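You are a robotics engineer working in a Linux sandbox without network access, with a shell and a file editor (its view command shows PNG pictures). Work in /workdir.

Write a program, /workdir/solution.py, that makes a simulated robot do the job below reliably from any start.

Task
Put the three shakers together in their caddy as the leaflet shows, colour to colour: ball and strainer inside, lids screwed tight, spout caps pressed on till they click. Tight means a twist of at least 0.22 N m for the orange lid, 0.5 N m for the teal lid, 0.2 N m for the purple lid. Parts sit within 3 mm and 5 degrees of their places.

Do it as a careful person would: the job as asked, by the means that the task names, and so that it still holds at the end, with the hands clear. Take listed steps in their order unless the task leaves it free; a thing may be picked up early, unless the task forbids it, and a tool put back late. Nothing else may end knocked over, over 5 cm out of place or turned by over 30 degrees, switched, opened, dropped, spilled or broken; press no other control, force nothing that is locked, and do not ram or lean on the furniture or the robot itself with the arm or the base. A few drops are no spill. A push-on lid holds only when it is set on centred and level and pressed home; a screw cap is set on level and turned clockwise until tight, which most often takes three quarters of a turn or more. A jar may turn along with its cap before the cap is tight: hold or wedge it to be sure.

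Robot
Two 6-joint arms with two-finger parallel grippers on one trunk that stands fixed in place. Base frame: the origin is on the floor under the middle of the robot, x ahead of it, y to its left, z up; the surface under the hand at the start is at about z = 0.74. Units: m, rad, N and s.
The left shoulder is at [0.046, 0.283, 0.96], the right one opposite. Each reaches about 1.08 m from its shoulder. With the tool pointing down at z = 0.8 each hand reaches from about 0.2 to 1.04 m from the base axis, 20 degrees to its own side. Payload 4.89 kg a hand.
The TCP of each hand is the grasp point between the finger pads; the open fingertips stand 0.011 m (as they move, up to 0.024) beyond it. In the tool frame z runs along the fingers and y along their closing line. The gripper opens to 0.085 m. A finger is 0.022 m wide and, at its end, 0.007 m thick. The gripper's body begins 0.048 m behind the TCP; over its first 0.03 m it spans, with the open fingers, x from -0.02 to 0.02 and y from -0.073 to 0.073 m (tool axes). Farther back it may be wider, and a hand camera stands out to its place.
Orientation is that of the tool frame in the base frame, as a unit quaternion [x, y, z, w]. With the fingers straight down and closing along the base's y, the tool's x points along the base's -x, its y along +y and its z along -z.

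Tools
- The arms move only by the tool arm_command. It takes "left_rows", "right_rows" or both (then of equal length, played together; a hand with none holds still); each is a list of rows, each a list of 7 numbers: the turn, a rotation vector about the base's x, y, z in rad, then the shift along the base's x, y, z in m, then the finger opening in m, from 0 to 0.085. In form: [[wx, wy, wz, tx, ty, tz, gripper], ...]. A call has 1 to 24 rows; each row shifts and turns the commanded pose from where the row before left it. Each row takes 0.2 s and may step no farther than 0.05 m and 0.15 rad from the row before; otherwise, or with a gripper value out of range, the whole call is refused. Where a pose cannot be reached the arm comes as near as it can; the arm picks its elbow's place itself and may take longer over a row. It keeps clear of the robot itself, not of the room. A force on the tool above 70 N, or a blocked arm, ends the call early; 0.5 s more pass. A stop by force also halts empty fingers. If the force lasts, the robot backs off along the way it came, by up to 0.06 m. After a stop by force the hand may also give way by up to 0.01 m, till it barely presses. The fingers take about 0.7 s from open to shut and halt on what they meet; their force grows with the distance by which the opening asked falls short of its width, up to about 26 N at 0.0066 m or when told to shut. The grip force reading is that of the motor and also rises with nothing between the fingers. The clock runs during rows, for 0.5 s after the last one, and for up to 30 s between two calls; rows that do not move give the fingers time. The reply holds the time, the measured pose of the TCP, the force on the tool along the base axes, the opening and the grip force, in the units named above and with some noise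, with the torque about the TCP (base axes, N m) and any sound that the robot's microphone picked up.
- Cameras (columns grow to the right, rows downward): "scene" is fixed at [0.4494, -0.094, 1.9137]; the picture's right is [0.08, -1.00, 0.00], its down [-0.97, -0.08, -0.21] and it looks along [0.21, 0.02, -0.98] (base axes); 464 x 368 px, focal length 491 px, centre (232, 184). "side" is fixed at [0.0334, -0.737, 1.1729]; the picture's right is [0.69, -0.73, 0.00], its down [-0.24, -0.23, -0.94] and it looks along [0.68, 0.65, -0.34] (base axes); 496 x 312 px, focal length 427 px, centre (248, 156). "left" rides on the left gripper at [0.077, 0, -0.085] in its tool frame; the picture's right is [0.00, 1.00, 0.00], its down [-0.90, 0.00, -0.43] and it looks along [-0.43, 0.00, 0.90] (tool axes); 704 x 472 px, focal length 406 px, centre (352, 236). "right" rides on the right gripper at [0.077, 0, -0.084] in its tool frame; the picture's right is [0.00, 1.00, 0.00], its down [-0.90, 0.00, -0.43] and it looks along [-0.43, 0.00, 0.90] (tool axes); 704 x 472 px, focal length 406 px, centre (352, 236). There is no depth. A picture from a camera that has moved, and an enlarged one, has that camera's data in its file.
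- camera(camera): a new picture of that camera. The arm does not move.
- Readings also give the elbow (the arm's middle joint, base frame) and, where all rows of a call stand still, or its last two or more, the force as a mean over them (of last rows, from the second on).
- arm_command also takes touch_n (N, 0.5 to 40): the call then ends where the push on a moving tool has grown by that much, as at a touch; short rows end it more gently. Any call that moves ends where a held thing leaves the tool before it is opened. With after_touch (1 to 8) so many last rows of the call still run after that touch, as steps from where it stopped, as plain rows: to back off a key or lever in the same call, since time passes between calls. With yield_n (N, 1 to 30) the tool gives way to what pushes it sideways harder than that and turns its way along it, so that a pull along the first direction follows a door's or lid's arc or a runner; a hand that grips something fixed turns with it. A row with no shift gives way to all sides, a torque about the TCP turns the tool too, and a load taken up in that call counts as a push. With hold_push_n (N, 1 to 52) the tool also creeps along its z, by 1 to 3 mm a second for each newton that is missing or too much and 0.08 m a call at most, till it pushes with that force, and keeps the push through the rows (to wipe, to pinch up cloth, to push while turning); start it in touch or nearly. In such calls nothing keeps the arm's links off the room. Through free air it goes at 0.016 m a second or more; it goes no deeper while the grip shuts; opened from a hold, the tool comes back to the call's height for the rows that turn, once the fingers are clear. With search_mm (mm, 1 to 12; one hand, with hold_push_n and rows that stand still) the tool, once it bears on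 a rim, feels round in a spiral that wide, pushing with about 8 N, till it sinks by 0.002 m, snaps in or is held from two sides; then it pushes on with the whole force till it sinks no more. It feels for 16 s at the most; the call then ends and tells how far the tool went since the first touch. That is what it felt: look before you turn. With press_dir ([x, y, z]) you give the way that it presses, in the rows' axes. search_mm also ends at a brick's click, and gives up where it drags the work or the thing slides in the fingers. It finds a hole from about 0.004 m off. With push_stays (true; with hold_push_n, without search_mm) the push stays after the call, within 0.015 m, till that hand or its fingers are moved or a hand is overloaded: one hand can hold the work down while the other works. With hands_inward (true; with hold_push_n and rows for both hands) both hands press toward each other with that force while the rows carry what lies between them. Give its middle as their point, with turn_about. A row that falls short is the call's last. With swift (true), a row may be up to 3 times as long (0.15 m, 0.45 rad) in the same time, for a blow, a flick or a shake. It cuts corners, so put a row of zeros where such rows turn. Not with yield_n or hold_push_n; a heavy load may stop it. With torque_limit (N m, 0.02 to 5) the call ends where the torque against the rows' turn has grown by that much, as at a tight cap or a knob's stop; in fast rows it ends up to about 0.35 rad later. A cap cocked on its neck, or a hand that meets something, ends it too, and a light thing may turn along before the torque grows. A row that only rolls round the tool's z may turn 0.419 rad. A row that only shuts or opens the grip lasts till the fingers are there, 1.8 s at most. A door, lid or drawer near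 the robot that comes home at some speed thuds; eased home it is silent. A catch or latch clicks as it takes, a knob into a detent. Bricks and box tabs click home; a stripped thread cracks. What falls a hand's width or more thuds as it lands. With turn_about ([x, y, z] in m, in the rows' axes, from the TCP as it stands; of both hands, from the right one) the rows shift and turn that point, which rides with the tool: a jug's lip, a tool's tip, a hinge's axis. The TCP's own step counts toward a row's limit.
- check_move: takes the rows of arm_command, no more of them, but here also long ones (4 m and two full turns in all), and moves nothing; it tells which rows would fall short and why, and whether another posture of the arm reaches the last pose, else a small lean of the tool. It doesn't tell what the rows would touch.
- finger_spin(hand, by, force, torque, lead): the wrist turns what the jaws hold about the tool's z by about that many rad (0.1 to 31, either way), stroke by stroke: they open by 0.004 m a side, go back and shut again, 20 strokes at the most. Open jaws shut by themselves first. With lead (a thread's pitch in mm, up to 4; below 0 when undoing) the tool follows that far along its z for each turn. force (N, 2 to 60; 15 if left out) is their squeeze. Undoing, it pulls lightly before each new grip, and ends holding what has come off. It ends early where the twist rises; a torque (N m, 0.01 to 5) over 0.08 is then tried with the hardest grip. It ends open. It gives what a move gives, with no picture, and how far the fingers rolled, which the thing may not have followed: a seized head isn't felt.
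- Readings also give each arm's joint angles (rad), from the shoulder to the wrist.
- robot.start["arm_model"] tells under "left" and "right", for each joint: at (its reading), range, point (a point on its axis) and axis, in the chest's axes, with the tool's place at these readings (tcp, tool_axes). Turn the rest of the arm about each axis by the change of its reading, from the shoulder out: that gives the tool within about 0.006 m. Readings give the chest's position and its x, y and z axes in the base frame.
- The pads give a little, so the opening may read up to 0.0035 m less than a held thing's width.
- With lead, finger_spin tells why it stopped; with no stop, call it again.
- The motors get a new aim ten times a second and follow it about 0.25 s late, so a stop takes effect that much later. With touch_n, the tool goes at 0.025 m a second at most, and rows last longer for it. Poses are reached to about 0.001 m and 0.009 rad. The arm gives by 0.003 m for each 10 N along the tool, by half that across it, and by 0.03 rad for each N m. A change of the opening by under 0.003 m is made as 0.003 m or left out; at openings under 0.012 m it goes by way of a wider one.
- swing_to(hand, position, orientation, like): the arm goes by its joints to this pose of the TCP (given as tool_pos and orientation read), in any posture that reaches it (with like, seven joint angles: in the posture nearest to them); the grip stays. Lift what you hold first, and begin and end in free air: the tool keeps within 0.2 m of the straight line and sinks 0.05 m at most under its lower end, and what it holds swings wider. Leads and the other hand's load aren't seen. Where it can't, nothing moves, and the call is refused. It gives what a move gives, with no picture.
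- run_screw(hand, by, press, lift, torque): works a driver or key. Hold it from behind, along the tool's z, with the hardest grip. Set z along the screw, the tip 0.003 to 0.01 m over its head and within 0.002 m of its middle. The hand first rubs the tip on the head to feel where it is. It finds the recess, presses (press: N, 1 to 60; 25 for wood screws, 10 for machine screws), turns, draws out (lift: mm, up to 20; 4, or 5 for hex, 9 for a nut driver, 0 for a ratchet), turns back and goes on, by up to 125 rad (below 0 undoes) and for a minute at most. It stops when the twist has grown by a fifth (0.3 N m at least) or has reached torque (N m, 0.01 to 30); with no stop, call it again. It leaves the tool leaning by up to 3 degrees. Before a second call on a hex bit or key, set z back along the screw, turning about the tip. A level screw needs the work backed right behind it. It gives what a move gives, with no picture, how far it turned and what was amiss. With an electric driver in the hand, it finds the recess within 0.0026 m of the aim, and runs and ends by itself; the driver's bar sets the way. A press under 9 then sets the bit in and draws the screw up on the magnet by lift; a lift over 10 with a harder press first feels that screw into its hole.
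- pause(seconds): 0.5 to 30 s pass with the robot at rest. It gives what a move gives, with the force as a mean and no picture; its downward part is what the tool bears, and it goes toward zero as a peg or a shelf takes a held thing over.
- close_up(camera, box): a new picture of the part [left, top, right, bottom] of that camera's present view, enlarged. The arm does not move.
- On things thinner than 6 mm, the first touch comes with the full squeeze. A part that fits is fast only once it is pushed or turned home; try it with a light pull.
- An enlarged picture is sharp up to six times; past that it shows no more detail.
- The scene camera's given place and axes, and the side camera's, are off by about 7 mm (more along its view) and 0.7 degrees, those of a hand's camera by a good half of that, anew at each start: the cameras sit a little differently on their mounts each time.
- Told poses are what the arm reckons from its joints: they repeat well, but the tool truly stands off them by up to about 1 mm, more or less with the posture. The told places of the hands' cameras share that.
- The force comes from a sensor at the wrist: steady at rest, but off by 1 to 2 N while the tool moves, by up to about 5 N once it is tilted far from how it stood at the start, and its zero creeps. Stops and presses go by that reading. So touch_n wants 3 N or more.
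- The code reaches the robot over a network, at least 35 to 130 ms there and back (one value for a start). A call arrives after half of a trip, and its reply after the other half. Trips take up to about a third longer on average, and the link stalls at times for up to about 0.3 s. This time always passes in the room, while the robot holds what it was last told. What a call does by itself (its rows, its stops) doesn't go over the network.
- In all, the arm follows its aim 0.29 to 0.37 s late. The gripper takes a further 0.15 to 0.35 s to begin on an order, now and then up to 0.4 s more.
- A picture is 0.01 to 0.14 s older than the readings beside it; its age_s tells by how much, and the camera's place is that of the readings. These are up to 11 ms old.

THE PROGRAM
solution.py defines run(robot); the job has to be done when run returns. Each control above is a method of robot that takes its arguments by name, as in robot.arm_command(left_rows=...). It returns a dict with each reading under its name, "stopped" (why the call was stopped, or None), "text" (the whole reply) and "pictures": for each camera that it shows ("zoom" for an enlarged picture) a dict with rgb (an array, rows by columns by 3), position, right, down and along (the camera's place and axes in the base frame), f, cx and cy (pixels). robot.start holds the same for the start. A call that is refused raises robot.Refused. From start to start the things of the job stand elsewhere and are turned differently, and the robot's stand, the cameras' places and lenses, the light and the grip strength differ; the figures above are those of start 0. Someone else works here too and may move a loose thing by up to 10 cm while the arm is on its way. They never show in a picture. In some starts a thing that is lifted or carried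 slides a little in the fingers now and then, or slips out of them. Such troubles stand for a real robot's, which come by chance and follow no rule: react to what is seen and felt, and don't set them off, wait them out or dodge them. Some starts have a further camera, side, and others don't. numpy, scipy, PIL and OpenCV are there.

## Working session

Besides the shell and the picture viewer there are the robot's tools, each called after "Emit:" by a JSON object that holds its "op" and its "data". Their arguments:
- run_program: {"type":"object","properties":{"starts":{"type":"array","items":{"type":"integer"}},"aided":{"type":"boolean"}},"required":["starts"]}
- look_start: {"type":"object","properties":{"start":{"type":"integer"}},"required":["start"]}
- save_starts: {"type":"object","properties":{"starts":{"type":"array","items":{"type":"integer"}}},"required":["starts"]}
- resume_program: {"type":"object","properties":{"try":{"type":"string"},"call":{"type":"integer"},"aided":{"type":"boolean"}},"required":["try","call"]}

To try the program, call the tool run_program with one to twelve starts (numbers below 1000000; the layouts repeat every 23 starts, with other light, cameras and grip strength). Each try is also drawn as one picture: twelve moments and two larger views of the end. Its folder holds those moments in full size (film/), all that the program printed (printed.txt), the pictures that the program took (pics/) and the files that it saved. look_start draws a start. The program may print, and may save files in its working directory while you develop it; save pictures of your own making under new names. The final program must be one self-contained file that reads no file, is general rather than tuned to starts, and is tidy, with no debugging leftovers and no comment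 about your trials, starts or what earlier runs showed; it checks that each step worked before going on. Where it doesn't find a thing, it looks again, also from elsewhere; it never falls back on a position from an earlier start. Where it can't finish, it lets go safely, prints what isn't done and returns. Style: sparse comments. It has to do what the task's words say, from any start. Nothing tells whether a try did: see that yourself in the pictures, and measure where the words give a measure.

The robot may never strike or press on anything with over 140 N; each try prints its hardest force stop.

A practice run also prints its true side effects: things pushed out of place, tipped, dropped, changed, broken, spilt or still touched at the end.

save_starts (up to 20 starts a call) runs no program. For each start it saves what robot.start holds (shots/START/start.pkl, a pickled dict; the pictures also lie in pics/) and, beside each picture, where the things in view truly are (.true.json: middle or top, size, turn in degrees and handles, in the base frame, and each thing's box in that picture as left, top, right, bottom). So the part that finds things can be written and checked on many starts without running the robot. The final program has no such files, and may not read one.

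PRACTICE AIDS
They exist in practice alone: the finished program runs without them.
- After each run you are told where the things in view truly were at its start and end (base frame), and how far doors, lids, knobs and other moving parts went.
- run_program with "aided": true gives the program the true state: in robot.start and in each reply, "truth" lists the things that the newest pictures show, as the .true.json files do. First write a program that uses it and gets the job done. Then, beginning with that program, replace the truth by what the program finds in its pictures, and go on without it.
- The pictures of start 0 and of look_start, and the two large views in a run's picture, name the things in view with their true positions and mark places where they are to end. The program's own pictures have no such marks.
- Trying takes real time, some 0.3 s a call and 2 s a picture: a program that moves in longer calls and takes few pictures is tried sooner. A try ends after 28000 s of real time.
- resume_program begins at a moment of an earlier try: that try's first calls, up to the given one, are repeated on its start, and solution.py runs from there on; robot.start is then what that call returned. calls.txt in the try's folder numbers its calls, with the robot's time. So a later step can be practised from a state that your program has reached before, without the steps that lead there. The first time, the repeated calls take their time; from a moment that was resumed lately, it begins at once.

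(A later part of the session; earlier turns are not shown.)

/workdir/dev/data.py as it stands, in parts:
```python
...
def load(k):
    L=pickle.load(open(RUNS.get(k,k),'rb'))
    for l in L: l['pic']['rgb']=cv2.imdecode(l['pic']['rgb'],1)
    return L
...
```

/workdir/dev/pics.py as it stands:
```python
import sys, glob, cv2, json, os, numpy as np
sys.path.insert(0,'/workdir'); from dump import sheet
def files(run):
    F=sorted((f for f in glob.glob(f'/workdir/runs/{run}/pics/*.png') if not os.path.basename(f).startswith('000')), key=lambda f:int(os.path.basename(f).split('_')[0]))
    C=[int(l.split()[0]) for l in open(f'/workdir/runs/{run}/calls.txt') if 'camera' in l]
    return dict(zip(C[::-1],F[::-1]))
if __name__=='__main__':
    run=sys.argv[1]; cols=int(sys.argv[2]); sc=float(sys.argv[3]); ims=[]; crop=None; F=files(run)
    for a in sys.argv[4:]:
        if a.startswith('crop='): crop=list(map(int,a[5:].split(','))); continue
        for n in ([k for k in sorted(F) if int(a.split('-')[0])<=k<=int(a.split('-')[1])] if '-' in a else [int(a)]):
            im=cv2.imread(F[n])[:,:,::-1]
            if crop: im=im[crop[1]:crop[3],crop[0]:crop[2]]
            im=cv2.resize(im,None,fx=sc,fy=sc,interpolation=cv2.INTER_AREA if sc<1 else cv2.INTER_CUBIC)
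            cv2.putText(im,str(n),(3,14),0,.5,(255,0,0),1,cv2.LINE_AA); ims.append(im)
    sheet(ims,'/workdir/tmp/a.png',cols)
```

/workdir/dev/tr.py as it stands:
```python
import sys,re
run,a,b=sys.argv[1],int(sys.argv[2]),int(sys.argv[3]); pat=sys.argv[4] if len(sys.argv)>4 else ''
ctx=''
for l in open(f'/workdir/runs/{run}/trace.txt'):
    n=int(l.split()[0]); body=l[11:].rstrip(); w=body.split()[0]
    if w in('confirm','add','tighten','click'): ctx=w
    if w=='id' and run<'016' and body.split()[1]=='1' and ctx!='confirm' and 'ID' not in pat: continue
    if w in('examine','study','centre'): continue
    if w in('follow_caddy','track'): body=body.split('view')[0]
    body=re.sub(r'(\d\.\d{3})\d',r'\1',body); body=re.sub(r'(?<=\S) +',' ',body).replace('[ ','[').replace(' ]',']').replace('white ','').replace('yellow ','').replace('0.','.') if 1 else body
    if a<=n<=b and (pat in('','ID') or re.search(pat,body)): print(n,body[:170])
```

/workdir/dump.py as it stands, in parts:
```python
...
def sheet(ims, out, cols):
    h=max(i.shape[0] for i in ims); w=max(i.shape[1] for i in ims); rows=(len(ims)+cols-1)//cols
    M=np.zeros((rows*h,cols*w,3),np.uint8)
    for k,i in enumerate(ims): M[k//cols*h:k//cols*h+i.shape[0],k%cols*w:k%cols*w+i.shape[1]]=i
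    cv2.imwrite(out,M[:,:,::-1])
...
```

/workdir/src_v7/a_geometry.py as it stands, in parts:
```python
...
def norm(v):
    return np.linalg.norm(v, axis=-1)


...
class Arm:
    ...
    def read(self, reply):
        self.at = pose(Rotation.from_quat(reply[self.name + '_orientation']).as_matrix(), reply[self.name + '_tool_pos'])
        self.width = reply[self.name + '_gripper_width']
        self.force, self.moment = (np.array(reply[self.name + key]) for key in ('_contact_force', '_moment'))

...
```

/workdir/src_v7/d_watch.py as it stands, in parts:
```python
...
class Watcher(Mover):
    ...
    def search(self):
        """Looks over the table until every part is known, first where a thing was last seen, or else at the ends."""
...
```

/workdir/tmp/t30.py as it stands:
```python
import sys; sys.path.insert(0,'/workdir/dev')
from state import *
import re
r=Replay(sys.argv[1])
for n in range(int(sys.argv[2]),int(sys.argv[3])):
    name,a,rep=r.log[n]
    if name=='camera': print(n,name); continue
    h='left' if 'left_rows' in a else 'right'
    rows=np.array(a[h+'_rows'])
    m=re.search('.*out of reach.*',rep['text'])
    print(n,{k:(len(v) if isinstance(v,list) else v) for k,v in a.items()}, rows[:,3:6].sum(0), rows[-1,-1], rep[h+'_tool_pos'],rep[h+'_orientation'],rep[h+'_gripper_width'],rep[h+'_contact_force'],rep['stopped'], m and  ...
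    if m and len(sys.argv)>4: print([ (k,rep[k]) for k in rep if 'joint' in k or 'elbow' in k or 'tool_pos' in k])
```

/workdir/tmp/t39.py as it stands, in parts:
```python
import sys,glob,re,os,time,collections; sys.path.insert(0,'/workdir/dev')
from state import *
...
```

Emit:
{"op": "run_program", "data": {"starts": [299989,299990,299991,299992,299993,299994,299995,299996,299997,299998,299999,300000]}}

```text
start 299989: the program ran to its end; ended at 1100 s after 533 calls; force stops 0; side effects: none; picture: runs/034_start299989/film.png
truly, at the start (base frame, m): shaker caddy middle [0.745, -0.02, 0.766], turned -90.0 degrees; orange shaker cup middle [0.482, 0.203, 0.795], turned 119.0 degrees; mixing ball middle [0.835, -0.497, 0.755], turned 114.0 degrees; white strainer middle [0.637, -0.037, 0.759], turned 31.0 degrees; teal shaker cup middle [0.786, 0.51, 0.795], turned -52.0 degrees; mixing ball middle [0.817, -0.291, 0.763], turned -113.0 degrees; white strainer middle [0.632, 0.363, 0.759], turned 97.0 degrees; purple shaker cup middle [0.795, 0.199, 0.803], turned 39.0 degrees; mixing ball middle [0.608, -0.406, 0.755], turned -179.0 degrees; white strainer middle [0.631, 0.16, 0.759], turned 94.0 degrees; orange lid middle [0.878, -0.419, 0.77], turned -23.0 degrees; orange spout cap middle [0.7, -0.436, 0.757], turned -141.0 degrees; teal lid middle [0.92, -0.329, 0.767], turned -15.0 degrees; teal spout cap middle [0.576, -0.279, 0.749], turned 180.0 degrees; purple lid middle [0.605, -0.188, 0.767], turned 40.0 degrees; purple spout cap middle [0.827, -0.029, 0.757], turned -156.0 degrees
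truly, at the end (base frame, m): shaker caddy middle [0.746, -0.02, 0.766], turned -90.0 degrees; orange shaker cup middle [0.748, 0.076, 0.809], turned 3.0 degrees; mixing ball middle [0.746, -0.019, 0.773], turned -46.0 degrees; white strainer middle [0.748, 0.076, 0.867], turned -145.0 degrees; teal shaker cup middle [0.747, -0.019, 0.809], turned 121.0 degrees; mixing ball middle [0.75, -0.119, 0.773], turned 83.0 degrees; white strainer middle [0.747, -0.02, 0.867], turned -51.0 degrees; purple shaker cup middle [0.747, -0.114, 0.809], turned -71.0 degrees; mixing ball middle [0.743, 0.074, 0.773], turned 47.0 degrees; white strainer middle [0.747, -0.115, 0.867], turned 6.0 degrees; orange lid middle [0.748, 0.076, 0.874], turned 10.0 degrees; orange spout cap middle [0.748, 0.076, 0.893], turned -139.0 degrees; teal lid middle [0.747, -0.019, 0.875], turned 22.0 degrees; teal spout cap middle [0.747, -0.019, 0.893], turned 161.0 degrees; purple lid middle [0.747, -0.114, 0.874], turned 55.0 degrees; purple spout cap middle [0.747, -0.114, 0.893], turned 74.0 degrees
orange shaker: done, lid tight at 0.81 N m
teal shaker: done, lid tight at 0.91 N m
purple shaker: done, lid tight at 0.61 N m
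[sim 1100 s, calls 534, pictures 115, real 1615 s, cpu 164 s]

start 299990: the program ran to its end; ended at 1141 s after 587 calls; force stops 0; side effects: none; picture: runs/034_start299990/film.png
truly, at the start (base frame, m): shaker caddy middle [0.645, 0.03, 0.766], turned -90.0 degrees; orange shaker cup middle [0.437, 0.372, 0.766], turned 81.0 degrees; mixing ball middle [0.739, -0.368, 0.763], turned 68.0 degrees; white strainer middle [0.654, 0.302, 0.759], turned -113.0 degrees; teal shaker cup middle [0.544, 0.512, 0.795], turned 155.0 degrees; mixing ball middle [0.622, -0.427, 0.755], turned 36.0 degrees; white strainer middle [0.513, 0.198, 0.756], turned -67.0 degrees; purple shaker cup middle [0.491, 0.103, 0.795], turned 176.0 degrees; mixing ball middle [0.536, -0.153, 0.763], turned -94.0 degrees; white strainer middle [0.9, 0.34, 0.751], turned 167.0 degrees; orange lid middle [0.927, -0.314, 0.762], turned -90.0 degrees; orange spout cap middle [0.523, -0.409, 0.753], turned 160.0 degrees; teal lid middle [0.404, -0.134, 0.762], turned -174.0 degrees; teal spout cap middle [0.791, -0.329, 0.757], turned 2.0 degrees; purple lid middle [0.724, -0.22, 0.77], turned -136.0 degrees; purple spout cap middle [0.435, -0.258, 0.749], turned 158.0 degrees
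truly, at the end (base frame, m): shaker caddy middle [0.646, 0.03, 0.766], turned -90.0 degrees; orange shaker cup middle [0.648, 0.126, 0.809], turned 152.0 degrees; mixing ball middle [0.645, -0.064, 0.773], turned -79.0 degrees; white strainer middle [0.647, -0.065, 0.867], turned 111.0 degrees; teal shaker cup middle [0.647, 0.03, 0.809], turned -46.0 degrees; mixing ball middle [0.654, 0.129, 0.773], turned 179.0 degrees; white strainer middle [0.648, 0.127, 0.867], turned 176.0 degrees; purple shaker cup middle [0.647, -0.065, 0.809], turned 69.0 degrees; mixing ball middle [0.647, 0.03, 0.773], turned 79.0 degrees; white strainer middle [0.647, 0.031, 0.867], turned 12.0 degrees; orange lid middle [0.648, 0.126, 0.874], turned -61.0 degrees; orange spout cap middle [0.648, 0.126, 0.893], turned 99.0 degrees; teal lid middle [0.647, 0.03, 0.875], turned 141.0 degrees; teal spout cap middle [0.647, 0.03, 0.893], turned 0.0 degrees; purple lid middle [0.647, -0.065, 0.874], turned -118.0 degrees; purple spout cap middle [0.647, -0.065, 0.893], turned 136.0 degrees
orange shaker: done, lid tight at 0.82 N m
teal shaker: done, lid tight at 0.91 N m
purple shaker: done, lid tight at 0.76 N m
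[sim 1141 s, calls 588, pictures 123, real 1674 s, cpu 169 s]

start 299991: the program ran to its end; ended at 1160 s after 618 calls; force stops 0; side effects: none; picture: runs/034_start299991/film.png
truly, at the start (base frame, m): shaker caddy middle [0.584, -0.152, 0.766], turned -91.0 degrees; orange shaker cup middle [0.584, 0.24, 0.803], turned 74.0 degrees; mixing ball middle [0.518, -0.389, 0.763], turned -104.0 degrees; white strainer middle [0.525, 0.047, 0.759], turned -55.0 degrees; teal shaker cup middle [0.672, 0.253, 0.803], turned 156.0 degrees; mixing ball middle [0.709, -0.412, 0.763], turned -115.0 degrees; white strainer middle [0.42, -0.027, 0.751], turned -173.0 degrees; purple shaker cup middle [0.658, 0.088, 0.803], turned -53.0 degrees; mixing ball middle [0.63, -0.415, 0.763], turned 120.0 degrees; white strainer middle [0.512, 0.154, 0.759], turned 110.0 degrees; orange lid middle [0.657, -0.49, 0.77], turned -154.0 degrees; orange spout cap middle [0.664, -0.235, 0.757], turned 87.0 degrees; teal lid middle [0.766, -0.52, 0.762], turned -144.0 degrees; teal spout cap middle [0.676, -0.337, 0.757], turned -128.0 degrees; purple lid middle [0.493, -0.661, 0.762], turned -176.0 degrees; purple spout cap middle [0.538, -0.327, 0.757], turned -169.0 degrees
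truly, at the end (base frame, m): shaker caddy middle [0.584, -0.153, 0.766], turned -91.0 degrees; orange shaker cup middle [0.587, -0.057, 0.809], turned -8.0 degrees; mixing ball middle [0.584, -0.241, 0.773], turned 106.0 degrees; white strainer middle [0.582, -0.247, 0.867], turned -160.0 degrees; teal shaker cup middle [0.583, -0.153, 0.809], turned -17.0 degrees; mixing ball middle [0.588, -0.062, 0.773], turned 102.0 degrees; white strainer middle [0.587, -0.057, 0.867], turned 84.0 degrees; purple shaker cup middle [0.582, -0.247, 0.809], turned -164.0 degrees; mixing ball middle [0.586, -0.149, 0.773], turned -11.0 degrees; white strainer middle [0.583, -0.152, 0.867], turned -18.0 degrees; orange lid middle [0.587, -0.057, 0.874], turned -111.0 degrees; orange spout cap middle [0.587, -0.057, 0.893], turned -49.0 degrees; teal lid middle [0.583, -0.153, 0.875], turned -137.0 degrees; teal spout cap middle [0.583, -0.153, 0.893], turned -143.0 degrees; purple lid middle [0.582, -0.247, 0.874], turned -140.0 degrees; purple spout cap middle [0.582, -0.247, 0.893], turned 167.0 degrees
the left arm stopped in row 13 (left hand): the held thing left the tool; the commanded pose is now the measured one
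the fingers missed the white strainer
orange shaker: done, lid tight at 0.83 N m
teal shaker: done, lid tight at 0.89 N m
purple shaker: done, lid tight at 0.67 N m
[sim 1160 s, calls 619, pictures 139, real 1755 s, cpu 179 s]

start 299992: the program ran to its end; ended at 1012 s after 532 calls; force stops 0; side effects: none; picture: runs/034_start299992/film.png
truly, at the start (base frame, m): shaker caddy middle [0.645, -0.07, 0.766], turned -90.0 degrees; orange shaker cup middle [0.865, 0.284, 0.795], turned -67.0 degrees; mixing ball middle [0.568, -0.421, 0.763], turned -4.0 degrees; white strainer middle [0.476, 0.102, 0.751], turned -115.0 degrees; teal shaker cup middle [0.707, 0.333, 0.803], turned -104.0 degrees; mixing ball middle [0.596, -0.534, 0.755], turned -18.0 degrees; white strainer middle [0.544, -0.024, 0.759], turned -38.0 degrees; purple shaker cup middle [0.746, 0.062, 0.803], turned -76.0 degrees; mixing ball middle [0.509, -0.423, 0.755], turned 96.0 degrees; white strainer middle [0.581, 0.355, 0.759], turned -132.0 degrees; orange lid middle [0.734, -0.499, 0.77], turned 28.0 degrees; orange spout cap middle [0.597, -0.474, 0.757], turned -14.0 degrees; teal lid middle [0.748, -0.267, 0.77], turned 96.0 degrees; teal spout cap middle [0.543, -0.49, 0.757], turned 116.0 degrees; purple lid middle [0.758, -0.362, 0.77], turned 81.0 degrees; purple spout cap middle [0.54, -0.118, 0.757], turned -62.0 degrees
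truly, at the end (base frame, m): shaker caddy middle [0.646, -0.071, 0.766], turned -90.0 degrees; orange shaker cup middle [0.648, 0.025, 0.809], turned 128.0 degrees; mixing ball middle [0.65, -0.065, 0.773], turned -147.0 degrees; white strainer middle [0.647, -0.165, 0.867], turned 135.0 degrees; teal shaker cup middle [0.648, -0.07, 0.809], turned 117.0 degrees; mixing ball middle [0.649, -0.159, 0.773], turned -123.0 degrees; white strainer middle [0.647, 0.025, 0.867], turned -140.0 degrees; purple shaker cup middle [0.647, -0.165, 0.809], turned 133.0 degrees; mixing ball middle [0.648, 0.02, 0.773], turned -32.0 degrees; white strainer middle [0.648, -0.07, 0.867], turned 91.0 degrees; orange lid middle [0.648, 0.025, 0.874], turned 71.0 degrees; orange spout cap middle [0.648, 0.025, 0.893], turned -10.0 degrees; teal lid middle [0.648, -0.07, 0.875], turned 94.0 degrees; teal spout cap middle [0.648, -0.07, 0.893], turned 123.0 degrees; purple lid middle [0.647, -0.165, 0.874], turned 113.0 degrees; purple spout cap middle [0.647, -0.165, 0.893], turned -94.0 degrees
orange shaker: done, lid tight at 0.60 N m
teal shaker: done, lid tight at 0.91 N m
purple shaker: done, lid tight at 0.74 N m
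[sim 1012 s, calls 533, pictures 115, real 1511 s, cpu 154 s]

start 299993: the program ran to its end; ended at 1070 s after 538 calls; force stops 0; side effects: none; picture: runs/034_start299993/film.png
truly, at the start (base frame, m): shaker caddy middle [0.595, -0.07, 0.766], turned -90.0 degrees; orange shaker cup middle [0.637, 0.304, 0.803], turned -15.0 degrees; mixing ball middle [0.676, -0.032, 0.763], turned 133.0 degrees; white strainer middle [0.529, 0.115, 0.759], turned -166.0 degrees; teal shaker cup middle [0.523, 0.436, 0.795], turned 137.0 degrees; mixing ball middle [0.585, -0.451, 0.767], turned -57.0 degrees; white strainer middle [0.477, -0.049, 0.759], turned -126.0 degrees; purple shaker cup middle [0.66, 0.118, 0.803], turned 104.0 degrees; mixing ball middle [0.541, -0.248, 0.763], turned 91.0 degrees; white strainer middle [0.529, 0.31, 0.759], turned 14.0 degrees; orange lid middle [0.734, -0.525, 0.767], turned -171.0 degrees; orange spout cap middle [0.755, -0.394, 0.753], turned -44.0 degrees; teal lid middle [0.688, -0.275, 0.77], turned -90.0 degrees; teal spout cap middle [0.55, -0.355, 0.757], turned 12.0 degrees; purple lid middle [0.397, -0.261, 0.762], turned 88.0 degrees; purple spout cap middle [0.601, -0.241, 0.757], turned 96.0 degrees
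truly, at the end (base frame, m): shaker caddy middle [0.596, -0.071, 0.766], turned -90.0 degrees; orange shaker cup middle [0.598, 0.024, 0.809], turned 178.0 degrees; mixing ball middle [0.599, -0.17, 0.773], turned 32.0 degrees; white strainer middle [0.597, -0.07, 0.867], turned 75.0 degrees; teal shaker cup middle [0.597, -0.071, 0.809], turned -19.0 degrees; mixing ball middle [0.595, -0.076, 0.773], turned 172.0 degrees; white strainer middle [0.598, 0.024, 0.867], turned 138.0 degrees; purple shaker cup middle [0.596, -0.165, 0.809], turned -46.0 degrees; mixing ball middle [0.598, 0.023, 0.773], turned -71.0 degrees; white strainer middle [0.596, -0.165, 0.867], turned -119.0 degrees; orange lid middle [0.598, 0.024, 0.874], turned -158.0 degrees; orange spout cap middle [0.598, 0.024, 0.893], turned -43.0 degrees; teal lid middle [0.597, -0.071, 0.875], turned -101.0 degrees; teal spout cap middle [0.597, -0.071, 0.893], turned 1.0 degrees; purple lid middle [0.597, -0.165, 0.874], turned 91.0 degrees; purple spout cap middle [0.597, -0.165, 0.893], turned 58.0 degrees
orange shaker: done, lid tight at 0.65 N m
teal shaker: done, lid tight at 0.88 N m
purple shaker: done, lid tight at 0.63 N m
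[sim 1070 s, calls 539, pictures 115, real 1611 s, cpu 152 s]

start 299994: the program ran to its end; ended at 1204 s after 624 calls; force stops 0; side effects: none; picture: runs/034_start299994/film.png
truly, at the start (base frame, m): shaker caddy middle [0.695, 0.03, 0.766], turned -90.0 degrees; orange shaker cup middle [0.496, 0.122, 0.766], turned 89.0 degrees; mixing ball middle [0.55, -0.139, 0.755], turned 172.0 degrees; white strainer middle [0.486, 0.208, 0.751], turned 21.0 degrees; teal shaker cup middle [0.789, 0.445, 0.803], turned -90.0 degrees; mixing ball middle [0.728, -0.119, 0.763], turned -17.0 degrees; white strainer middle [0.648, 0.25, 0.759], turned -23.0 degrees; purple shaker cup middle [0.712, 0.444, 0.803], turned 13.0 degrees; mixing ball middle [0.839, -0.331, 0.763], turned -99.0 degrees; white strainer middle [0.752, 0.359, 0.759], turned -74.0 degrees; orange lid middle [0.673, -0.415, 0.768], turned 75.0 degrees; orange spout cap middle [0.838, -0.437, 0.749], turned 153.0 degrees; teal lid middle [0.788, -0.175, 0.77], turned -90.0 degrees; teal spout cap middle [0.565, -0.309, 0.753], turned -163.0 degrees; purple lid middle [0.764, -0.322, 0.77], turned -178.0 degrees; purple spout cap middle [0.564, -0.354, 0.753], turned -61.0 degrees
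truly, at the end (base frame, m): shaker caddy middle [0.696, 0.03, 0.766], turned -90.0 degrees; orange shaker cup middle [0.698, 0.125, 0.809], turned 124.0 degrees; mixing ball middle [0.699, 0.123, 0.773], turned 61.0 degrees; white strainer middle [0.697, -0.064, 0.867], turned -41.0 degrees; teal shaker cup middle [0.696, 0.03, 0.809], turned 164.0 degrees; mixing ball middle [0.699, -0.058, 0.773], turned 156.0 degrees; white strainer middle [0.698, 0.125, 0.867], turned -90.0 degrees; purple shaker cup middle [0.697, -0.065, 0.809], turned -108.0 degrees; mixing ball middle [0.7, 0.034, 0.773], turned 145.0 degrees; white strainer middle [0.696, 0.03, 0.867], turned -178.0 degrees; orange lid middle [0.698, 0.125, 0.874], turned 167.0 degrees; orange spout cap middle [0.698, 0.125, 0.893], turned 159.0 degrees; teal lid middle [0.696, 0.03, 0.875], turned -58.0 degrees; teal spout cap middle [0.696, 0.03, 0.893], turned 150.0 degrees; purple lid middle [0.697, -0.065, 0.874], turned -91.0 degrees; purple spout cap middle [0.697, -0.065, 0.893], turned -62.0 degrees
orange shaker: done, lid tight at 0.91 N m
teal shaker: done, lid tight at 0.89 N m
purple shaker: done, lid tight at 0.82 N m
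[sim 1204 s, calls 625, pictures 133, real 1838 s, cpu 164 s]

start 299995: the program ran to its end; ended at 1336 s after 659 calls; force stops 0; side effects: none; picture: runs/034_start299995/film.png
truly, at the start (base frame, m): shaker caddy middle [0.595, -0.02, 0.766], turned -90.0 degrees; orange shaker cup middle [0.771, 0.238, 0.799], turned 9.0 degrees; mixing ball middle [0.622, -0.205, 0.763], turned -173.0 degrees; white strainer middle [0.614, 0.415, 0.758], turned -55.0 degrees; teal shaker cup middle [0.841, 0.259, 0.795], turned -65.0 degrees; mixing ball middle [0.511, -0.163, 0.763], turned -62.0 degrees; white strainer middle [0.466, 0.224, 0.757], turned 90.0 degrees; purple shaker cup middle [0.693, 0.072, 0.803], turned 83.0 degrees; mixing ball middle [0.613, -0.468, 0.755], turned -66.0 degrees; white strainer middle [0.652, 0.234, 0.759], turned -96.0 degrees; orange lid middle [0.677, -0.339, 0.77], turned -141.0 degrees; orange spout cap middle [0.43, -0.198, 0.749], turned -142.0 degrees; teal lid middle [0.804, -0.48, 0.762], turned -65.0 degrees; teal spout cap middle [0.532, -0.468, 0.753], turned 174.0 degrees; purple lid middle [0.882, -0.359, 0.762], turned 84.0 degrees; purple spout cap middle [0.754, -0.301, 0.754], turned -97.0 degrees
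truly, at the end (base frame, m): shaker caddy middle [0.596, -0.02, 0.766], turned -90.0 degrees; orange shaker cup middle [0.596, 0.075, 0.809], turned 128.0 degrees; mixing ball middle [0.595, -0.11, 0.773], turned -15.0 degrees; white strainer middle [0.596, 0.076, 0.867], turned 154.0 degrees; teal shaker cup middle [0.596, -0.02, 0.809], turned 133.0 degrees; mixing ball middle [0.598, -0.02, 0.773], turned 160.0 degrees; white strainer middle [0.597, -0.021, 0.867], turned -31.0 degrees; purple shaker cup middle [0.597, -0.116, 0.809], turned -33.0 degrees; mixing ball middle [0.601, 0.079, 0.773], turned -134.0 degrees; white strainer middle [0.597, -0.116, 0.867], turned 140.0 degrees; orange lid middle [0.596, 0.075, 0.874], turned -120.0 degrees; orange spout cap middle [0.596, 0.075, 0.893], turned -175.0 degrees; teal lid middle [0.596, -0.02, 0.875], turned -63.0 degrees; teal spout cap middle [0.596, -0.02, 0.893], turned 56.0 degrees; purple lid middle [0.597, -0.116, 0.874], turned 86.0 degrees; purple spout cap middle [0.597, -0.116, 0.893], turned -114.0 degrees
the left arm stopped in row 10 (left hand): the held thing left the tool; the commanded pose is now the measured one
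orange shaker: done, lid tight at 0.64 N m
teal shaker: done, lid tight at 0.93 N m
purple shaker: done, lid tight at 0.64 N m
[sim 1336 s, calls 660, pictures 153, real 1975 s, cpu 227 s]

start 299996: the program ran to its end; ended at 997 s after 537 calls; force stops 0; side effects: none; picture: runs/034_start299996/film.png
truly, at the start (base frame, m): shaker caddy middle [0.582, -0.126, 0.766], turned -90.0 degrees; orange shaker cup middle [0.516, 0.385, 0.795], turned 22.0 degrees; mixing ball middle [0.769, -0.561, 0.755], turned -134.0 degrees; white strainer middle [0.872, 0.159, 0.751], turned 46.0 degrees; teal shaker cup middle [0.499, 0.061, 0.803], turned 93.0 degrees; mixing ball middle [0.543, -0.616, 0.755], turned -105.0 degrees; white strainer middle [0.466, 0.303, 0.759], turned 84.0 degrees; purple shaker cup middle [0.558, 0.162, 0.803], turned -112.0 degrees; mixing ball middle [0.659, -0.211, 0.763], turned 147.0 degrees; white strainer middle [0.451, 0.136, 0.757], turned 84.0 degrees; orange lid middle [0.608, -0.638, 0.762], turned -12.0 degrees; orange spout cap middle [0.524, -0.39, 0.757], turned -63.0 degrees; teal lid middle [0.67, -0.408, 0.77], turned -54.0 degrees; teal spout cap middle [0.477, -0.437, 0.757], turned 172.0 degrees; purple lid middle [0.488, -0.309, 0.77], turned 3.0 degrees; purple spout cap middle [0.463, -0.184, 0.757], turned 133.0 degrees
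truly, at the end (base frame, m): shaker caddy middle [0.582, -0.126, 0.766], turned -90.0 degrees; orange shaker cup middle [0.583, -0.031, 0.809], turned -159.0 degrees; mixing ball middle [0.584, -0.034, 0.773], turned 84.0 degrees; white strainer middle [0.583, -0.126, 0.867], turned -88.0 degrees; teal shaker cup middle [0.583, -0.126, 0.809], turned -16.0 degrees; mixing ball middle [0.584, -0.125, 0.773], turned 125.0 degrees; white strainer middle [0.583, -0.22, 0.867], turned -46.0 degrees; purple shaker cup middle [0.583, -0.22, 0.809], turned 97.0 degrees; mixing ball middle [0.585, -0.219, 0.773], turned -53.0 degrees; white strainer middle [0.582, -0.031, 0.867], turned -25.0 degrees; orange lid middle [0.583, -0.031, 0.874], turned 47.0 degrees; orange spout cap middle [0.583, -0.031, 0.893], turned -66.0 degrees; teal lid middle [0.583, -0.126, 0.875], turned -21.0 degrees; teal spout cap middle [0.583, -0.126, 0.893], turned 179.0 degrees; purple lid middle [0.583, -0.22, 0.874], turned 21.0 degrees; purple spout cap middle [0.583, -0.22, 0.893], turned 102.0 degrees
orange shaker: done, lid tight at 0.64 N m
teal shaker: done, lid tight at 0.88 N m
purple shaker: done, lid tight at 0.72 N m
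[sim 997 s, calls 538, pictures 115, real 1492 s, cpu 146 s]

start 299997: the program ran to its end; ended at 1128 s after 574 calls; force stops 0; side effects: none; picture: runs/034_start299997/film.png
truly, at the start (base frame, m): shaker caddy middle [0.638, -0.121, 0.766], turned -89.0 degrees; orange shaker cup middle [0.546, -0.115, 0.803], turned 148.0 degrees; mixing ball middle [0.578, -0.43, 0.763], turned 39.0 degrees; white strainer middle [0.502, 0.211, 0.756], turned -98.0 degrees; teal shaker cup middle [0.823, 0.242, 0.795], turned 159.0 degrees; mixing ball middle [0.79, -0.404, 0.763], turned 23.0 degrees; white strainer middle [0.441, -0.004, 0.751], turned -1.0 degrees; purple shaker cup middle [0.668, 0.104, 0.803], turned 27.0 degrees; mixing ball middle [0.537, -0.274, 0.763], turned -70.0 degrees; white strainer middle [0.708, 0.289, 0.759], turned -170.0 degrees; orange lid middle [0.506, -0.435, 0.768], turned -92.0 degrees; orange spout cap middle [0.894, -0.529, 0.749], turned -172.0 degrees; teal lid middle [0.738, -0.309, 0.77], turned 116.0 degrees; teal spout cap middle [0.724, -0.417, 0.757], turned 17.0 degrees; purple lid middle [0.58, -0.627, 0.762], turned 73.0 degrees; purple spout cap middle [0.722, -0.147, 0.757], turned -142.0 degrees
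truly, at the end (base frame, m): shaker caddy middle [0.639, -0.121, 0.766], turned -90.0 degrees; orange shaker cup middle [0.639, -0.025, 0.809], turned 103.0 degrees; mixing ball middle [0.643, -0.222, 0.773], turned -50.0 degrees; white strainer middle [0.639, -0.12, 0.867], turned 170.0 degrees; teal shaker cup middle [0.639, -0.121, 0.809], turned 15.0 degrees; mixing ball middle [0.643, -0.126, 0.773], turned -92.0 degrees; white strainer middle [0.638, -0.026, 0.867], turned -44.0 degrees; purple shaker cup middle [0.64, -0.216, 0.809], turned -36.0 degrees; mixing ball middle [0.637, -0.026, 0.773], turned -178.0 degrees; orange lid middle [0.639, -0.025, 0.874], turned -31.0 degrees; orange spout cap middle [0.639, -0.025, 0.893], turned -161.0 degrees; teal lid middle [0.639, -0.121, 0.875], turned 176.0 degrees; teal spout cap middle [0.639, -0.121, 0.893], turned 18.0 degrees; purple lid middle [0.64, -0.216, 0.874], turned 158.0 degrees; purple spout cap middle [0.64, -0.216, 0.893], turned 153.0 degrees
orange shaker: done, lid tight at 0.64 N m
teal shaker: done, lid tight at 0.89 N m
purple shaker: done, lid tight at 0.72 N m
[sim 1128 s, calls 575, pictures 127, real 1704 s, cpu 179 s]

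start 299998: the program ran to its end; ended at 1101 s after 599 calls; force stops 0; side effects: none; picture: runs/034_start299998/film.png
truly, at the start (base frame, m): shaker caddy middle [0.595, 0.03, 0.766], turned -90.0 degrees; orange shaker cup middle [0.508, 0.536, 0.795], turned 48.0 degrees; mixing ball middle [0.44, -0.15, 0.755], turned -44.0 degrees; white strainer middle [0.863, 0.396, 0.751], turned 28.0 degrees; teal shaker cup middle [0.813, 0.511, 0.795], turned -56.0 degrees; mixing ball middle [0.495, 0.06, 0.763], turned -160.0 degrees; white strainer middle [0.598, 0.257, 0.759], turned 150.0 degrees; purple shaker cup middle [0.84, 0.292, 0.766], turned -86.0 degrees; mixing ball middle [0.741, -0.098, 0.763], turned 129.0 degrees; white strainer middle [0.506, 0.251, 0.759], turned 175.0 degrees; orange lid middle [0.683, -0.412, 0.768], turned 26.0 degrees; orange spout cap middle [0.572, -0.451, 0.749], turned -65.0 degrees; teal lid middle [0.722, -0.264, 0.77], turned 110.0 degrees; teal spout cap middle [0.714, -0.04, 0.757], turned 117.0 degrees; purple lid middle [0.451, -0.074, 0.767], turned 92.0 degrees; purple spout cap middle [0.647, -0.321, 0.757], turned 94.0 degrees
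truly, at the end (base frame, m): shaker caddy middle [0.596, 0.03, 0.766], turned -90.0 degrees; orange shaker cup middle [0.597, 0.125, 0.809], turned -117.0 degrees; mixing ball middle [0.598, 0.122, 0.773], turned 127.0 degrees; teal shaker cup middle [0.595, 0.031, 0.809], turned 104.0 degrees; mixing ball middle [0.597, -0.06, 0.773], turned 91.0 degrees; white strainer middle [0.597, 0.125, 0.867], turned 4.0 degrees; purple shaker cup middle [0.596, -0.066, 0.809], turned -121.0 degrees; mixing ball middle [0.597, 0.037, 0.773], turned 6.0 degrees; white strainer middle [0.595, 0.032, 0.867], turned 37.0 degrees; orange lid middle [0.597, 0.125, 0.874], turned 28.0 degrees; orange spout cap middle [0.597, 0.125, 0.893], turned -64.0 degrees; teal lid middle [0.595, 0.031, 0.875], turned 124.0 degrees; teal spout cap middle [0.595, 0.031, 0.893], turned 66.0 degrees; purple lid middle [0.596, -0.066, 0.874], turned 83.0 degrees; purple spout cap middle [0.596, -0.066, 0.893], turned 82.0 degrees
the fingers missed the white strainer
the white strainer is not where it was
orange shaker: done, lid tight at 0.73 N m
teal shaker: done, lid tight at 0.88 N m
purple shaker: done, lid tight at 0.63 N m
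[sim 1102 s, calls 600, pictures 125, real 1643 s, cpu 169 s]

start 299999: the program ran to its end; ended at 1084 s after 566 calls; force stops 0; side effects: none; picture: runs/034_start299999/film.png
truly, at the start (base frame, m): shaker caddy middle [0.595, -0.17, 0.766], turned -90.0 degrees; orange shaker cup middle [0.391, -0.028, 0.766], turned 89.0 degrees; mixing ball middle [0.611, -0.489, 0.767], turned -179.0 degrees; white strainer middle [0.677, 0.137, 0.759], turned 42.0 degrees; teal shaker cup middle [0.595, 0.022, 0.803], turned 132.0 degrees; mixing ball middle [0.48, -0.201, 0.763], turned 105.0 degrees; white strainer middle [0.676, 0.266, 0.758], turned 79.0 degrees; purple shaker cup middle [0.688, -0.018, 0.803], turned 88.0 degrees; mixing ball middle [0.755, -0.613, 0.755], turned 64.0 degrees; white strainer middle [0.492, 0.133, 0.759], turned 102.0 degrees; orange lid middle [0.46, -0.374, 0.768], turned 6.0 degrees; orange spout cap middle [0.466, -0.598, 0.753], turned 75.0 degrees; teal lid middle [0.456, -0.461, 0.767], turned -80.0 degrees; teal spout cap middle [0.666, -0.257, 0.757], turned 21.0 degrees; purple lid middle [0.644, -0.624, 0.767], turned 141.0 degrees; purple spout cap middle [0.51, -0.648, 0.749], turned -176.0 degrees
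truly, at the end (base frame, m): shaker caddy middle [0.596, -0.17, 0.766], turned -90.0 degrees; orange shaker cup middle [0.597, -0.076, 0.809], turned 21.0 degrees; mixing ball middle [0.595, -0.266, 0.773], turned 44.0 degrees; white strainer middle [0.595, -0.171, 0.867], turned -83.0 degrees; teal shaker cup middle [0.596, -0.171, 0.809], turned 15.0 degrees; mixing ball middle [0.598, -0.076, 0.773], turned -68.0 degrees; white strainer middle [0.596, -0.076, 0.867], turned -47.0 degrees; purple shaker cup middle [0.596, -0.266, 0.809], turned 12.0 degrees; mixing ball middle [0.602, -0.169, 0.773], turned -63.0 degrees; white strainer middle [0.596, -0.266, 0.867], turned 1.0 degrees; orange lid middle [0.597, -0.076, 0.874], turned 0.0 degrees; orange spout cap middle [0.597, -0.076, 0.893], turned 63.0 degrees; teal lid middle [0.596, -0.171, 0.875], turned -65.0 degrees; teal spout cap middle [0.596, -0.171, 0.893], turned -121.0 degrees; purple lid middle [0.596, -0.266, 0.874], turned -168.0 degrees; purple spout cap middle [0.596, -0.266, 0.893], turned -150.0 degrees
orange shaker: done, lid tight at 0.89 N m
teal shaker: done, lid tight at 0.88 N m
purple shaker: done, lid tight at 0.64 N m
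[sim 1084 s, calls 567, pictures 121, real 1582 s, cpu 169 s]

start 300000: the program ran to its end; ended at 1105 s after 583 calls; force stops 0; side effects: none; picture: runs/034_start300000/film.png
truly, at the start (base frame, m): shaker caddy middle [0.695, -0.02, 0.766], turned -90.0 degrees; orange shaker cup middle [0.734, 0.261, 0.803], turned 83.0 degrees; mixing ball middle [0.6, -0.396, 0.763], turned -45.0 degrees; white strainer middle [0.568, 0.08, 0.757], turned 24.0 degrees; teal shaker cup middle [0.788, 0.344, 0.803], turned 93.0 degrees; mixing ball middle [0.616, -0.174, 0.763], turned 104.0 degrees; white strainer middle [0.664, 0.355, 0.759], turned -142.0 degrees; purple shaker cup middle [0.738, 0.493, 0.795], turned 176.0 degrees; mixing ball middle [0.806, -0.119, 0.763], turned 52.0 degrees; white strainer middle [0.576, 0.155, 0.759], turned 178.0 degrees; orange lid middle [0.826, -0.454, 0.768], turned -127.0 degrees; orange spout cap middle [0.61, -0.106, 0.757], turned 69.0 degrees; teal lid middle [0.788, -0.225, 0.77], turned -90.0 degrees; teal spout cap middle [0.556, -0.227, 0.753], turned 81.0 degrees; purple lid middle [0.68, -0.528, 0.762], turned -72.0 degrees; purple spout cap middle [0.448, -0.187, 0.749], turned 53.0 degrees
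truly, at the end (base frame, m): shaker caddy middle [0.696, -0.02, 0.766], turned -90.0 degrees; orange shaker cup middle [0.697, 0.074, 0.809], turned -79.0 degrees; mixing ball middle [0.701, 0.07, 0.773], turned 160.0 degrees; white strainer middle [0.696, 0.074, 0.867], turned -95.0 degrees; teal shaker cup middle [0.697, -0.02, 0.809], turned -53.0 degrees; mixing ball middle [0.697, -0.113, 0.773], turned -36.0 degrees; white strainer middle [0.697, -0.021, 0.867], turned 72.0 degrees; purple shaker cup middle [0.697, -0.115, 0.809], turned 0.0 degrees; mixing ball middle [0.694, -0.015, 0.773], turned -138.0 degrees; white strainer middle [0.697, -0.115, 0.867], turned 61.0 degrees; orange lid middle [0.697, 0.074, 0.874], turned -117.0 degrees; orange spout cap middle [0.697, 0.074, 0.893], turned 38.0 degrees; teal lid middle [0.697, -0.02, 0.875], turned -68.0 degrees; teal spout cap middle [0.697, -0.02, 0.893], turned -142.0 degrees; purple lid middle [0.697, -0.115, 0.874], turned -24.0 degrees; purple spout cap middle [0.697, -0.115, 0.893], turned 26.0 degrees
the fingers missed the teal cap
the teal cap is not where it was
orange shaker: done, lid tight at 0.91 N m
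teal shaker: done, lid tight at 0.88 N m
purple shaker: done, lid tight at 0.82 N m
[sim 1105 s, calls 584, pictures 126, real 1669 s, cpu 171 s]
```

```bash
cd /workdir; export OMP_NUM_THREADS=1; cp -r src src_v8; cat > tmp/t40.py <<'E'
import sys,re; sys.path.insert(0,'/workdir/dev')
from pics import *
ims=[]
for run in sys.argv[1:]:
    L=open(f'/workdir/runs/{run}/trace.txt').read().split('\n'); F=files(run)
    n=[int(l[:5]) for l in L if re.search(r'aim \w+ purple',l)]
    k=[i for i,l in enumerate(L) if re.search(r'confirm \w+ purple strainer',l)][-1]; a=int(L[k+1][:5]); print(L[k+1])
    b=[int(L[i+1][:5]) for i,l in enumerate(L) if re.search(r'aim \w+ purple',l) and 'lid' in L[i+2]][-1]
    for c in (a,b):
        im=cv2.imread(F[c])[:,:,::-1].copy(); cv2.putText(im,f'{run} {c}',(3,14),0,.5,(255,0,0),1,cv2.LINE_AA); ims.append(cv2.resize(im,None,fx=.8,fy=.8,interpolation=cv2.INTER_AREA))
sheet(ims,'/workdir/tmp/a.png',2)
E
python tmp/t40.py 034_start299997 034_start299998
```

```text
 176  369.8     id 1 <white strainer [ 0.6374 -0.2169  0.8675] tilt 3.1 sh 0.60> lead 23
 207  427.5     id 1 <white strainer [ 0.5947 -0.0654  0.8662] tilt 0.6 sh 0.72> lead 40
```

View /workdir/tmp/a.png

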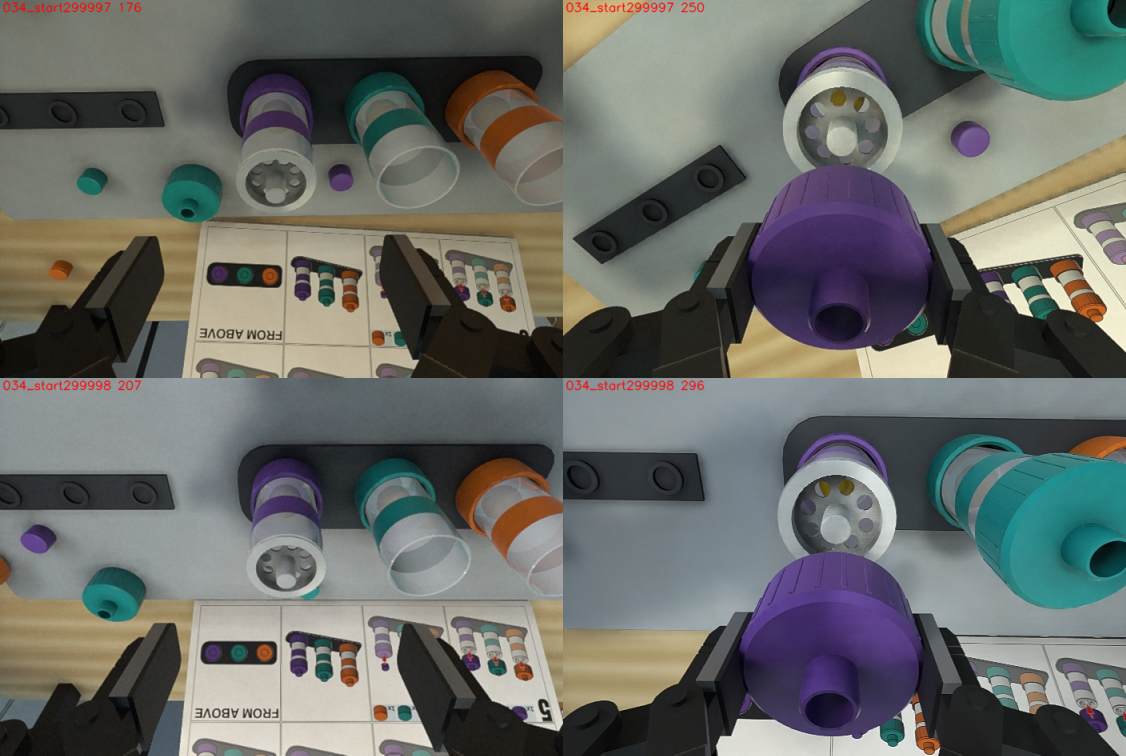

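```bash
cd /workdir; export OMP_NUM_THREADS=1; cat > tmp/t41.py <<'E'
import sys,glob,re,pickle,numpy as np
for f in sorted(sum((glob.glob(f'/workdir/runs/{p}*/trace.txt') for p in sys.argv[1:]),[])):
    run=f.split('/')[-2]; L=open(f).read().strip().split('\n'); log=pickle.load(open(f.replace('trace.txt','log.pkl'),'rb')); out=[]; ctx=''
    for i,l in enumerate(L):
        n=int(l[:5]); b=l[11:].strip(); w=b.split()[0]
        if w in('confirm','study','twist','run_down','hold_cup','examine','aim','lower','track','press'): ctx=w; k=0
        if w=='id':
            sh=float(re.search(r'sh ([\d.]+)',b)[1]); v=int(b.split()[1])
            if ctx=='confirm' and sh>0.3 and (v>1 or sh<0.55): out.append(f'{n} confirm{v} {b.split()[3]} {sh}')
            if ctx=='study' and (v>2 or sh<0.62): out.append(f'{n} study{v} {b.split()[3]} {sh}')
        if w=='centre' and ctx=='twist':
            k+=1
            if k==2: out.append(f'{n} twist+')
        if w=='->' and ctx=='examine':
            sh=float(re.search(r'sh ([\d.]+)',b)[1]); ctx=''
            if sh<0.42: out.append(f'{n} examine {b.split()[2]} {sh}')
        if w=='->' and ctx in('track','lower') and 'False' in b: out.append(f'{n} {ctx} False'); ctx=''
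        if w in('nudge','click') or w=='locate_caddy' and n>0: out.append(f'{n} {w}')
    for n,(name,a,r) in enumerate(log):
        if isinstance(r,dict) and 'out of reach' in r.get('text',''): out.append(f'{n} short '+re.search(r'short by (\S+)',r['text'])[1])
    F=max(np.linalg.norm(r[h+'_contact_force']) for _,_,r in log if isinstance(r,dict) for h in('left','right') if h+'_contact_force' in r)
    print(run,f'F{F:.0f}',*out,sep=' | ')
E
python tmp/t41.py 033 034
```

```text
033_start70014 | F11
033_start70015 | F11
033_start70016 | F10 | 173 confirm1 strainer 0.54 | 213 confirm1 strainer 0.49
033_start70017 | F11
033_start70019 | F19 | 460 twist+
033_start70020 | F11 | 661 confirm2 cap 0.36 | 783 confirm2 cap 0.38 | 905 confirm2 cap 0.37
033_start70021 | F14 | 171 study2 ball 0.61 | 243 confirm1 strainer 0.31 | 245 confirm2 strainer 0.38 | 247 confirm3 strainer 0.32
033_start70022 | F12
033_start70024 | F13
033_start70025 | F13 | 474 twist+ | 545 confirm1 cap 0.52
033_start70026 | F12
033_start70029 | F12
034_start299989 | F10 | 72 study2 cup 0.61
034_start299990 | F11 | 58 study2 cup 0.59 | 58 study2 cup 0.6
034_start299991 | F13 | 218 confirm1 strainer 0.41 | 220 confirm2 strainer 0.39 | 222 confirm3 strainer 0.39 | 224 confirm1 strainer 0.41 | 226 confirm2 strainer 0.39 | 228 confirm3 strainer 0.4
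034_start299992 | F11
034_start299993 | F11
034_start299994 | F11 | 291 lower False
034_start299995 | F12 | 294 confirm1 strainer 0.54 | 314 confirm1 strainer 0.53
034_start299996 | F12
034_start299997 | F12
034_start299998 | F12
034_start299999 | F11 | 563 confirm1 cap 0.45 | 565 confirm2 cap 0.69
034_start300000 | F11 | 526 study3 cap 0.65 | 528 study4 cap 0.66
```

```bash
cd /workdir; export OMP_NUM_THREADS=1; python dev/tr.py 034_start299994 280 300; python tmp/t30.py 034_start299994 288 296 | cut -c1-220; cat > tmp/t42.py <<'E'
import sys,glob,re,collections,numpy as np
D=collections.defaultdict(list)
for f in sorted(glob.glob('/workdir/runs/02[4-9]*/trace.txt')+glob.glob('/workdir/runs/03*/trace.txt')):
    for l in open(f):
        m=re.search(r' = <\w+ (\w+) .* tilt ([\d.]+) sh ([\d.]+)',l)
        if m: D[m[1],float(m[2])>45].append((float(m[3]),f.split('/')[-2],int(l[:5])))
for k,v in sorted(D.items()): v.sort(); print(k,len(v),np.percentile([x[0] for x in v],[5,50]),v[:4])
E
python tmp/t42.py; python dev/pics.py 034_start299990 2 0.8 56 58
```

```text
285      forget <teal lid [.788 -.175 .770] tilt .0 sh .86>
286    aim right teal
288        -> <teal lid [.726 .013 .918] tilt .6 sh .82>
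288      track 
288        -> True
288      -> True
288    lower right teal
290         STOP stopped in row 5 (right hand): the force on the tool changed by as much as was asked; the commanded pose now l
291      -> False
291    aim right teal
293        -> <teal lid [.727 .013 .918] tilt .1 sh .78>
293      track 
293        -> True
293      -> True
293    lower right teal
295         STOP stopped in row 7 (right hand): the force on the tool changed by as much as was asked; the commanded pose now l
295      -> True
297    confirm right teal lid
300      id 1 <teal lid [.696 .030 .880] tilt .3 sh .77> lead 33
300      -> True
300    -> True
300  tighten orange
300    run_down right orange
288 camera
289 {'right_rows': 7} [-0.0288  0.0177 -0.0259] 0.0 [0.6976, 0.0312, 0.8968] [0.256, 0.967, -0.002, 0.003] 0.0605 [0.0, 0.2, -0.3] None None
290 {'right_rows': 7, 'touch_n': 4} [ 0.     0.    -0.016] 0.0 [0.6973, 0.0311, 0.8897] [0.256, 0.967, -0.002, 0.003] 0.0605 [0.3, 0.0, -0.5] stopped in row 5 (right hand): the force on the tool changed by as much as was
291 {'right_rows': 4} [-0.0003 -0.0002  0.0279] 0.0 [0.6968, 0.0309, 0.9179] [0.256, 0.967, 0.002, 0.005] 0.0605 [0.2, 0.2, -0.7] None None
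292 {'right_rows': 4} [ 0.0305 -0.0175  0.0047] 0.0 [0.7271, 0.0133, 0.9225] [0.26, 0.966, -0.001, 0.003] 0.0605 [0.0, 0.8, -0.7] None None
293 camera
294 {'right_rows': 7} [-0.0304  0.0171 -0.0261] 0.0 [0.6969, 0.0305, 0.8964] [0.26, 0.966, -0.001, 0.003] 0.0605 [0.2, -0.2, -0.2] None None
295 {'right_rows': 7, 'touch_n': 4} [ 0.     0.    -0.016] 0.0 [0.697, 0.0305, 0.8848] [0.26, 0.966, -0.001, 0.003] 0.0605 [0.2, 0.3, 0.7] stopped in row 7 (right hand): the force on the tool changed by as much as was as
('ball', False) 262 [0.73  0.795] [(0.59, '027_start50011', 171), (0.61, '033_start70021', 171), (0.65, '024_start1021', 178), (0.65, '033_start70021', 130)]
('cap', False) 289 [0.72 0.8 ] [(0.62, '024_start1029', 548), (0.67, '025_start1033', 576), (0.67, '033_start70017', 522), (0.68, '027_start50014', 564)]
('cap', True) 13 [0.602 0.68 ] [(0.59, '025_start1018', 592), (0.61, '032_start70023', 553), (0.63, '034_start299995', 619), (0.64, '029_start50013', 619)]
('cup', False) 273 [0.63 0.71] [(0.6, '027_start50022', 98), (0.6, '034_start299990', 58), (0.61, '025_start1013', 52), (0.61, '026_start1013', 136)]
('cup', True) 114 [0.67 0.74] [(0.66, '032_start70019', 267), (0.67, '032_start70019', 134), (0.67, '032_start70019', 160), (0.67, '032_start70019', 173)]
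('lid', False) 274 [0.75 0.83] [(0.67, '029_start50012', 274), (0.69, '026_start1025', 348), (0.7, '024_start1014', 250), (0.7, '024_start1029', 289)]
('lid', True) 10 [0.6945 0.725 ] [(0.69, '026_start1027', 362), (0.7, '026_start1025', 368), (0.71, '026_start1013', 357), (0.71, '026_start1025', 329)]
('strainer', False) 278 [0.7685 0.84  ] [(0.69, '025_start1022', 215), (0.69, '027_start50021', 241), (0.73, '025_start1022', 235), (0.73, '034_start299999', 178)]
('strainer', True) 22 [0.62 0.65] [(0.61, '027_start50016', 493), (0.62, '027_start50016', 372), (0.62, '027_start50016', 427), (0.62, '027_start50016', 438)]
```

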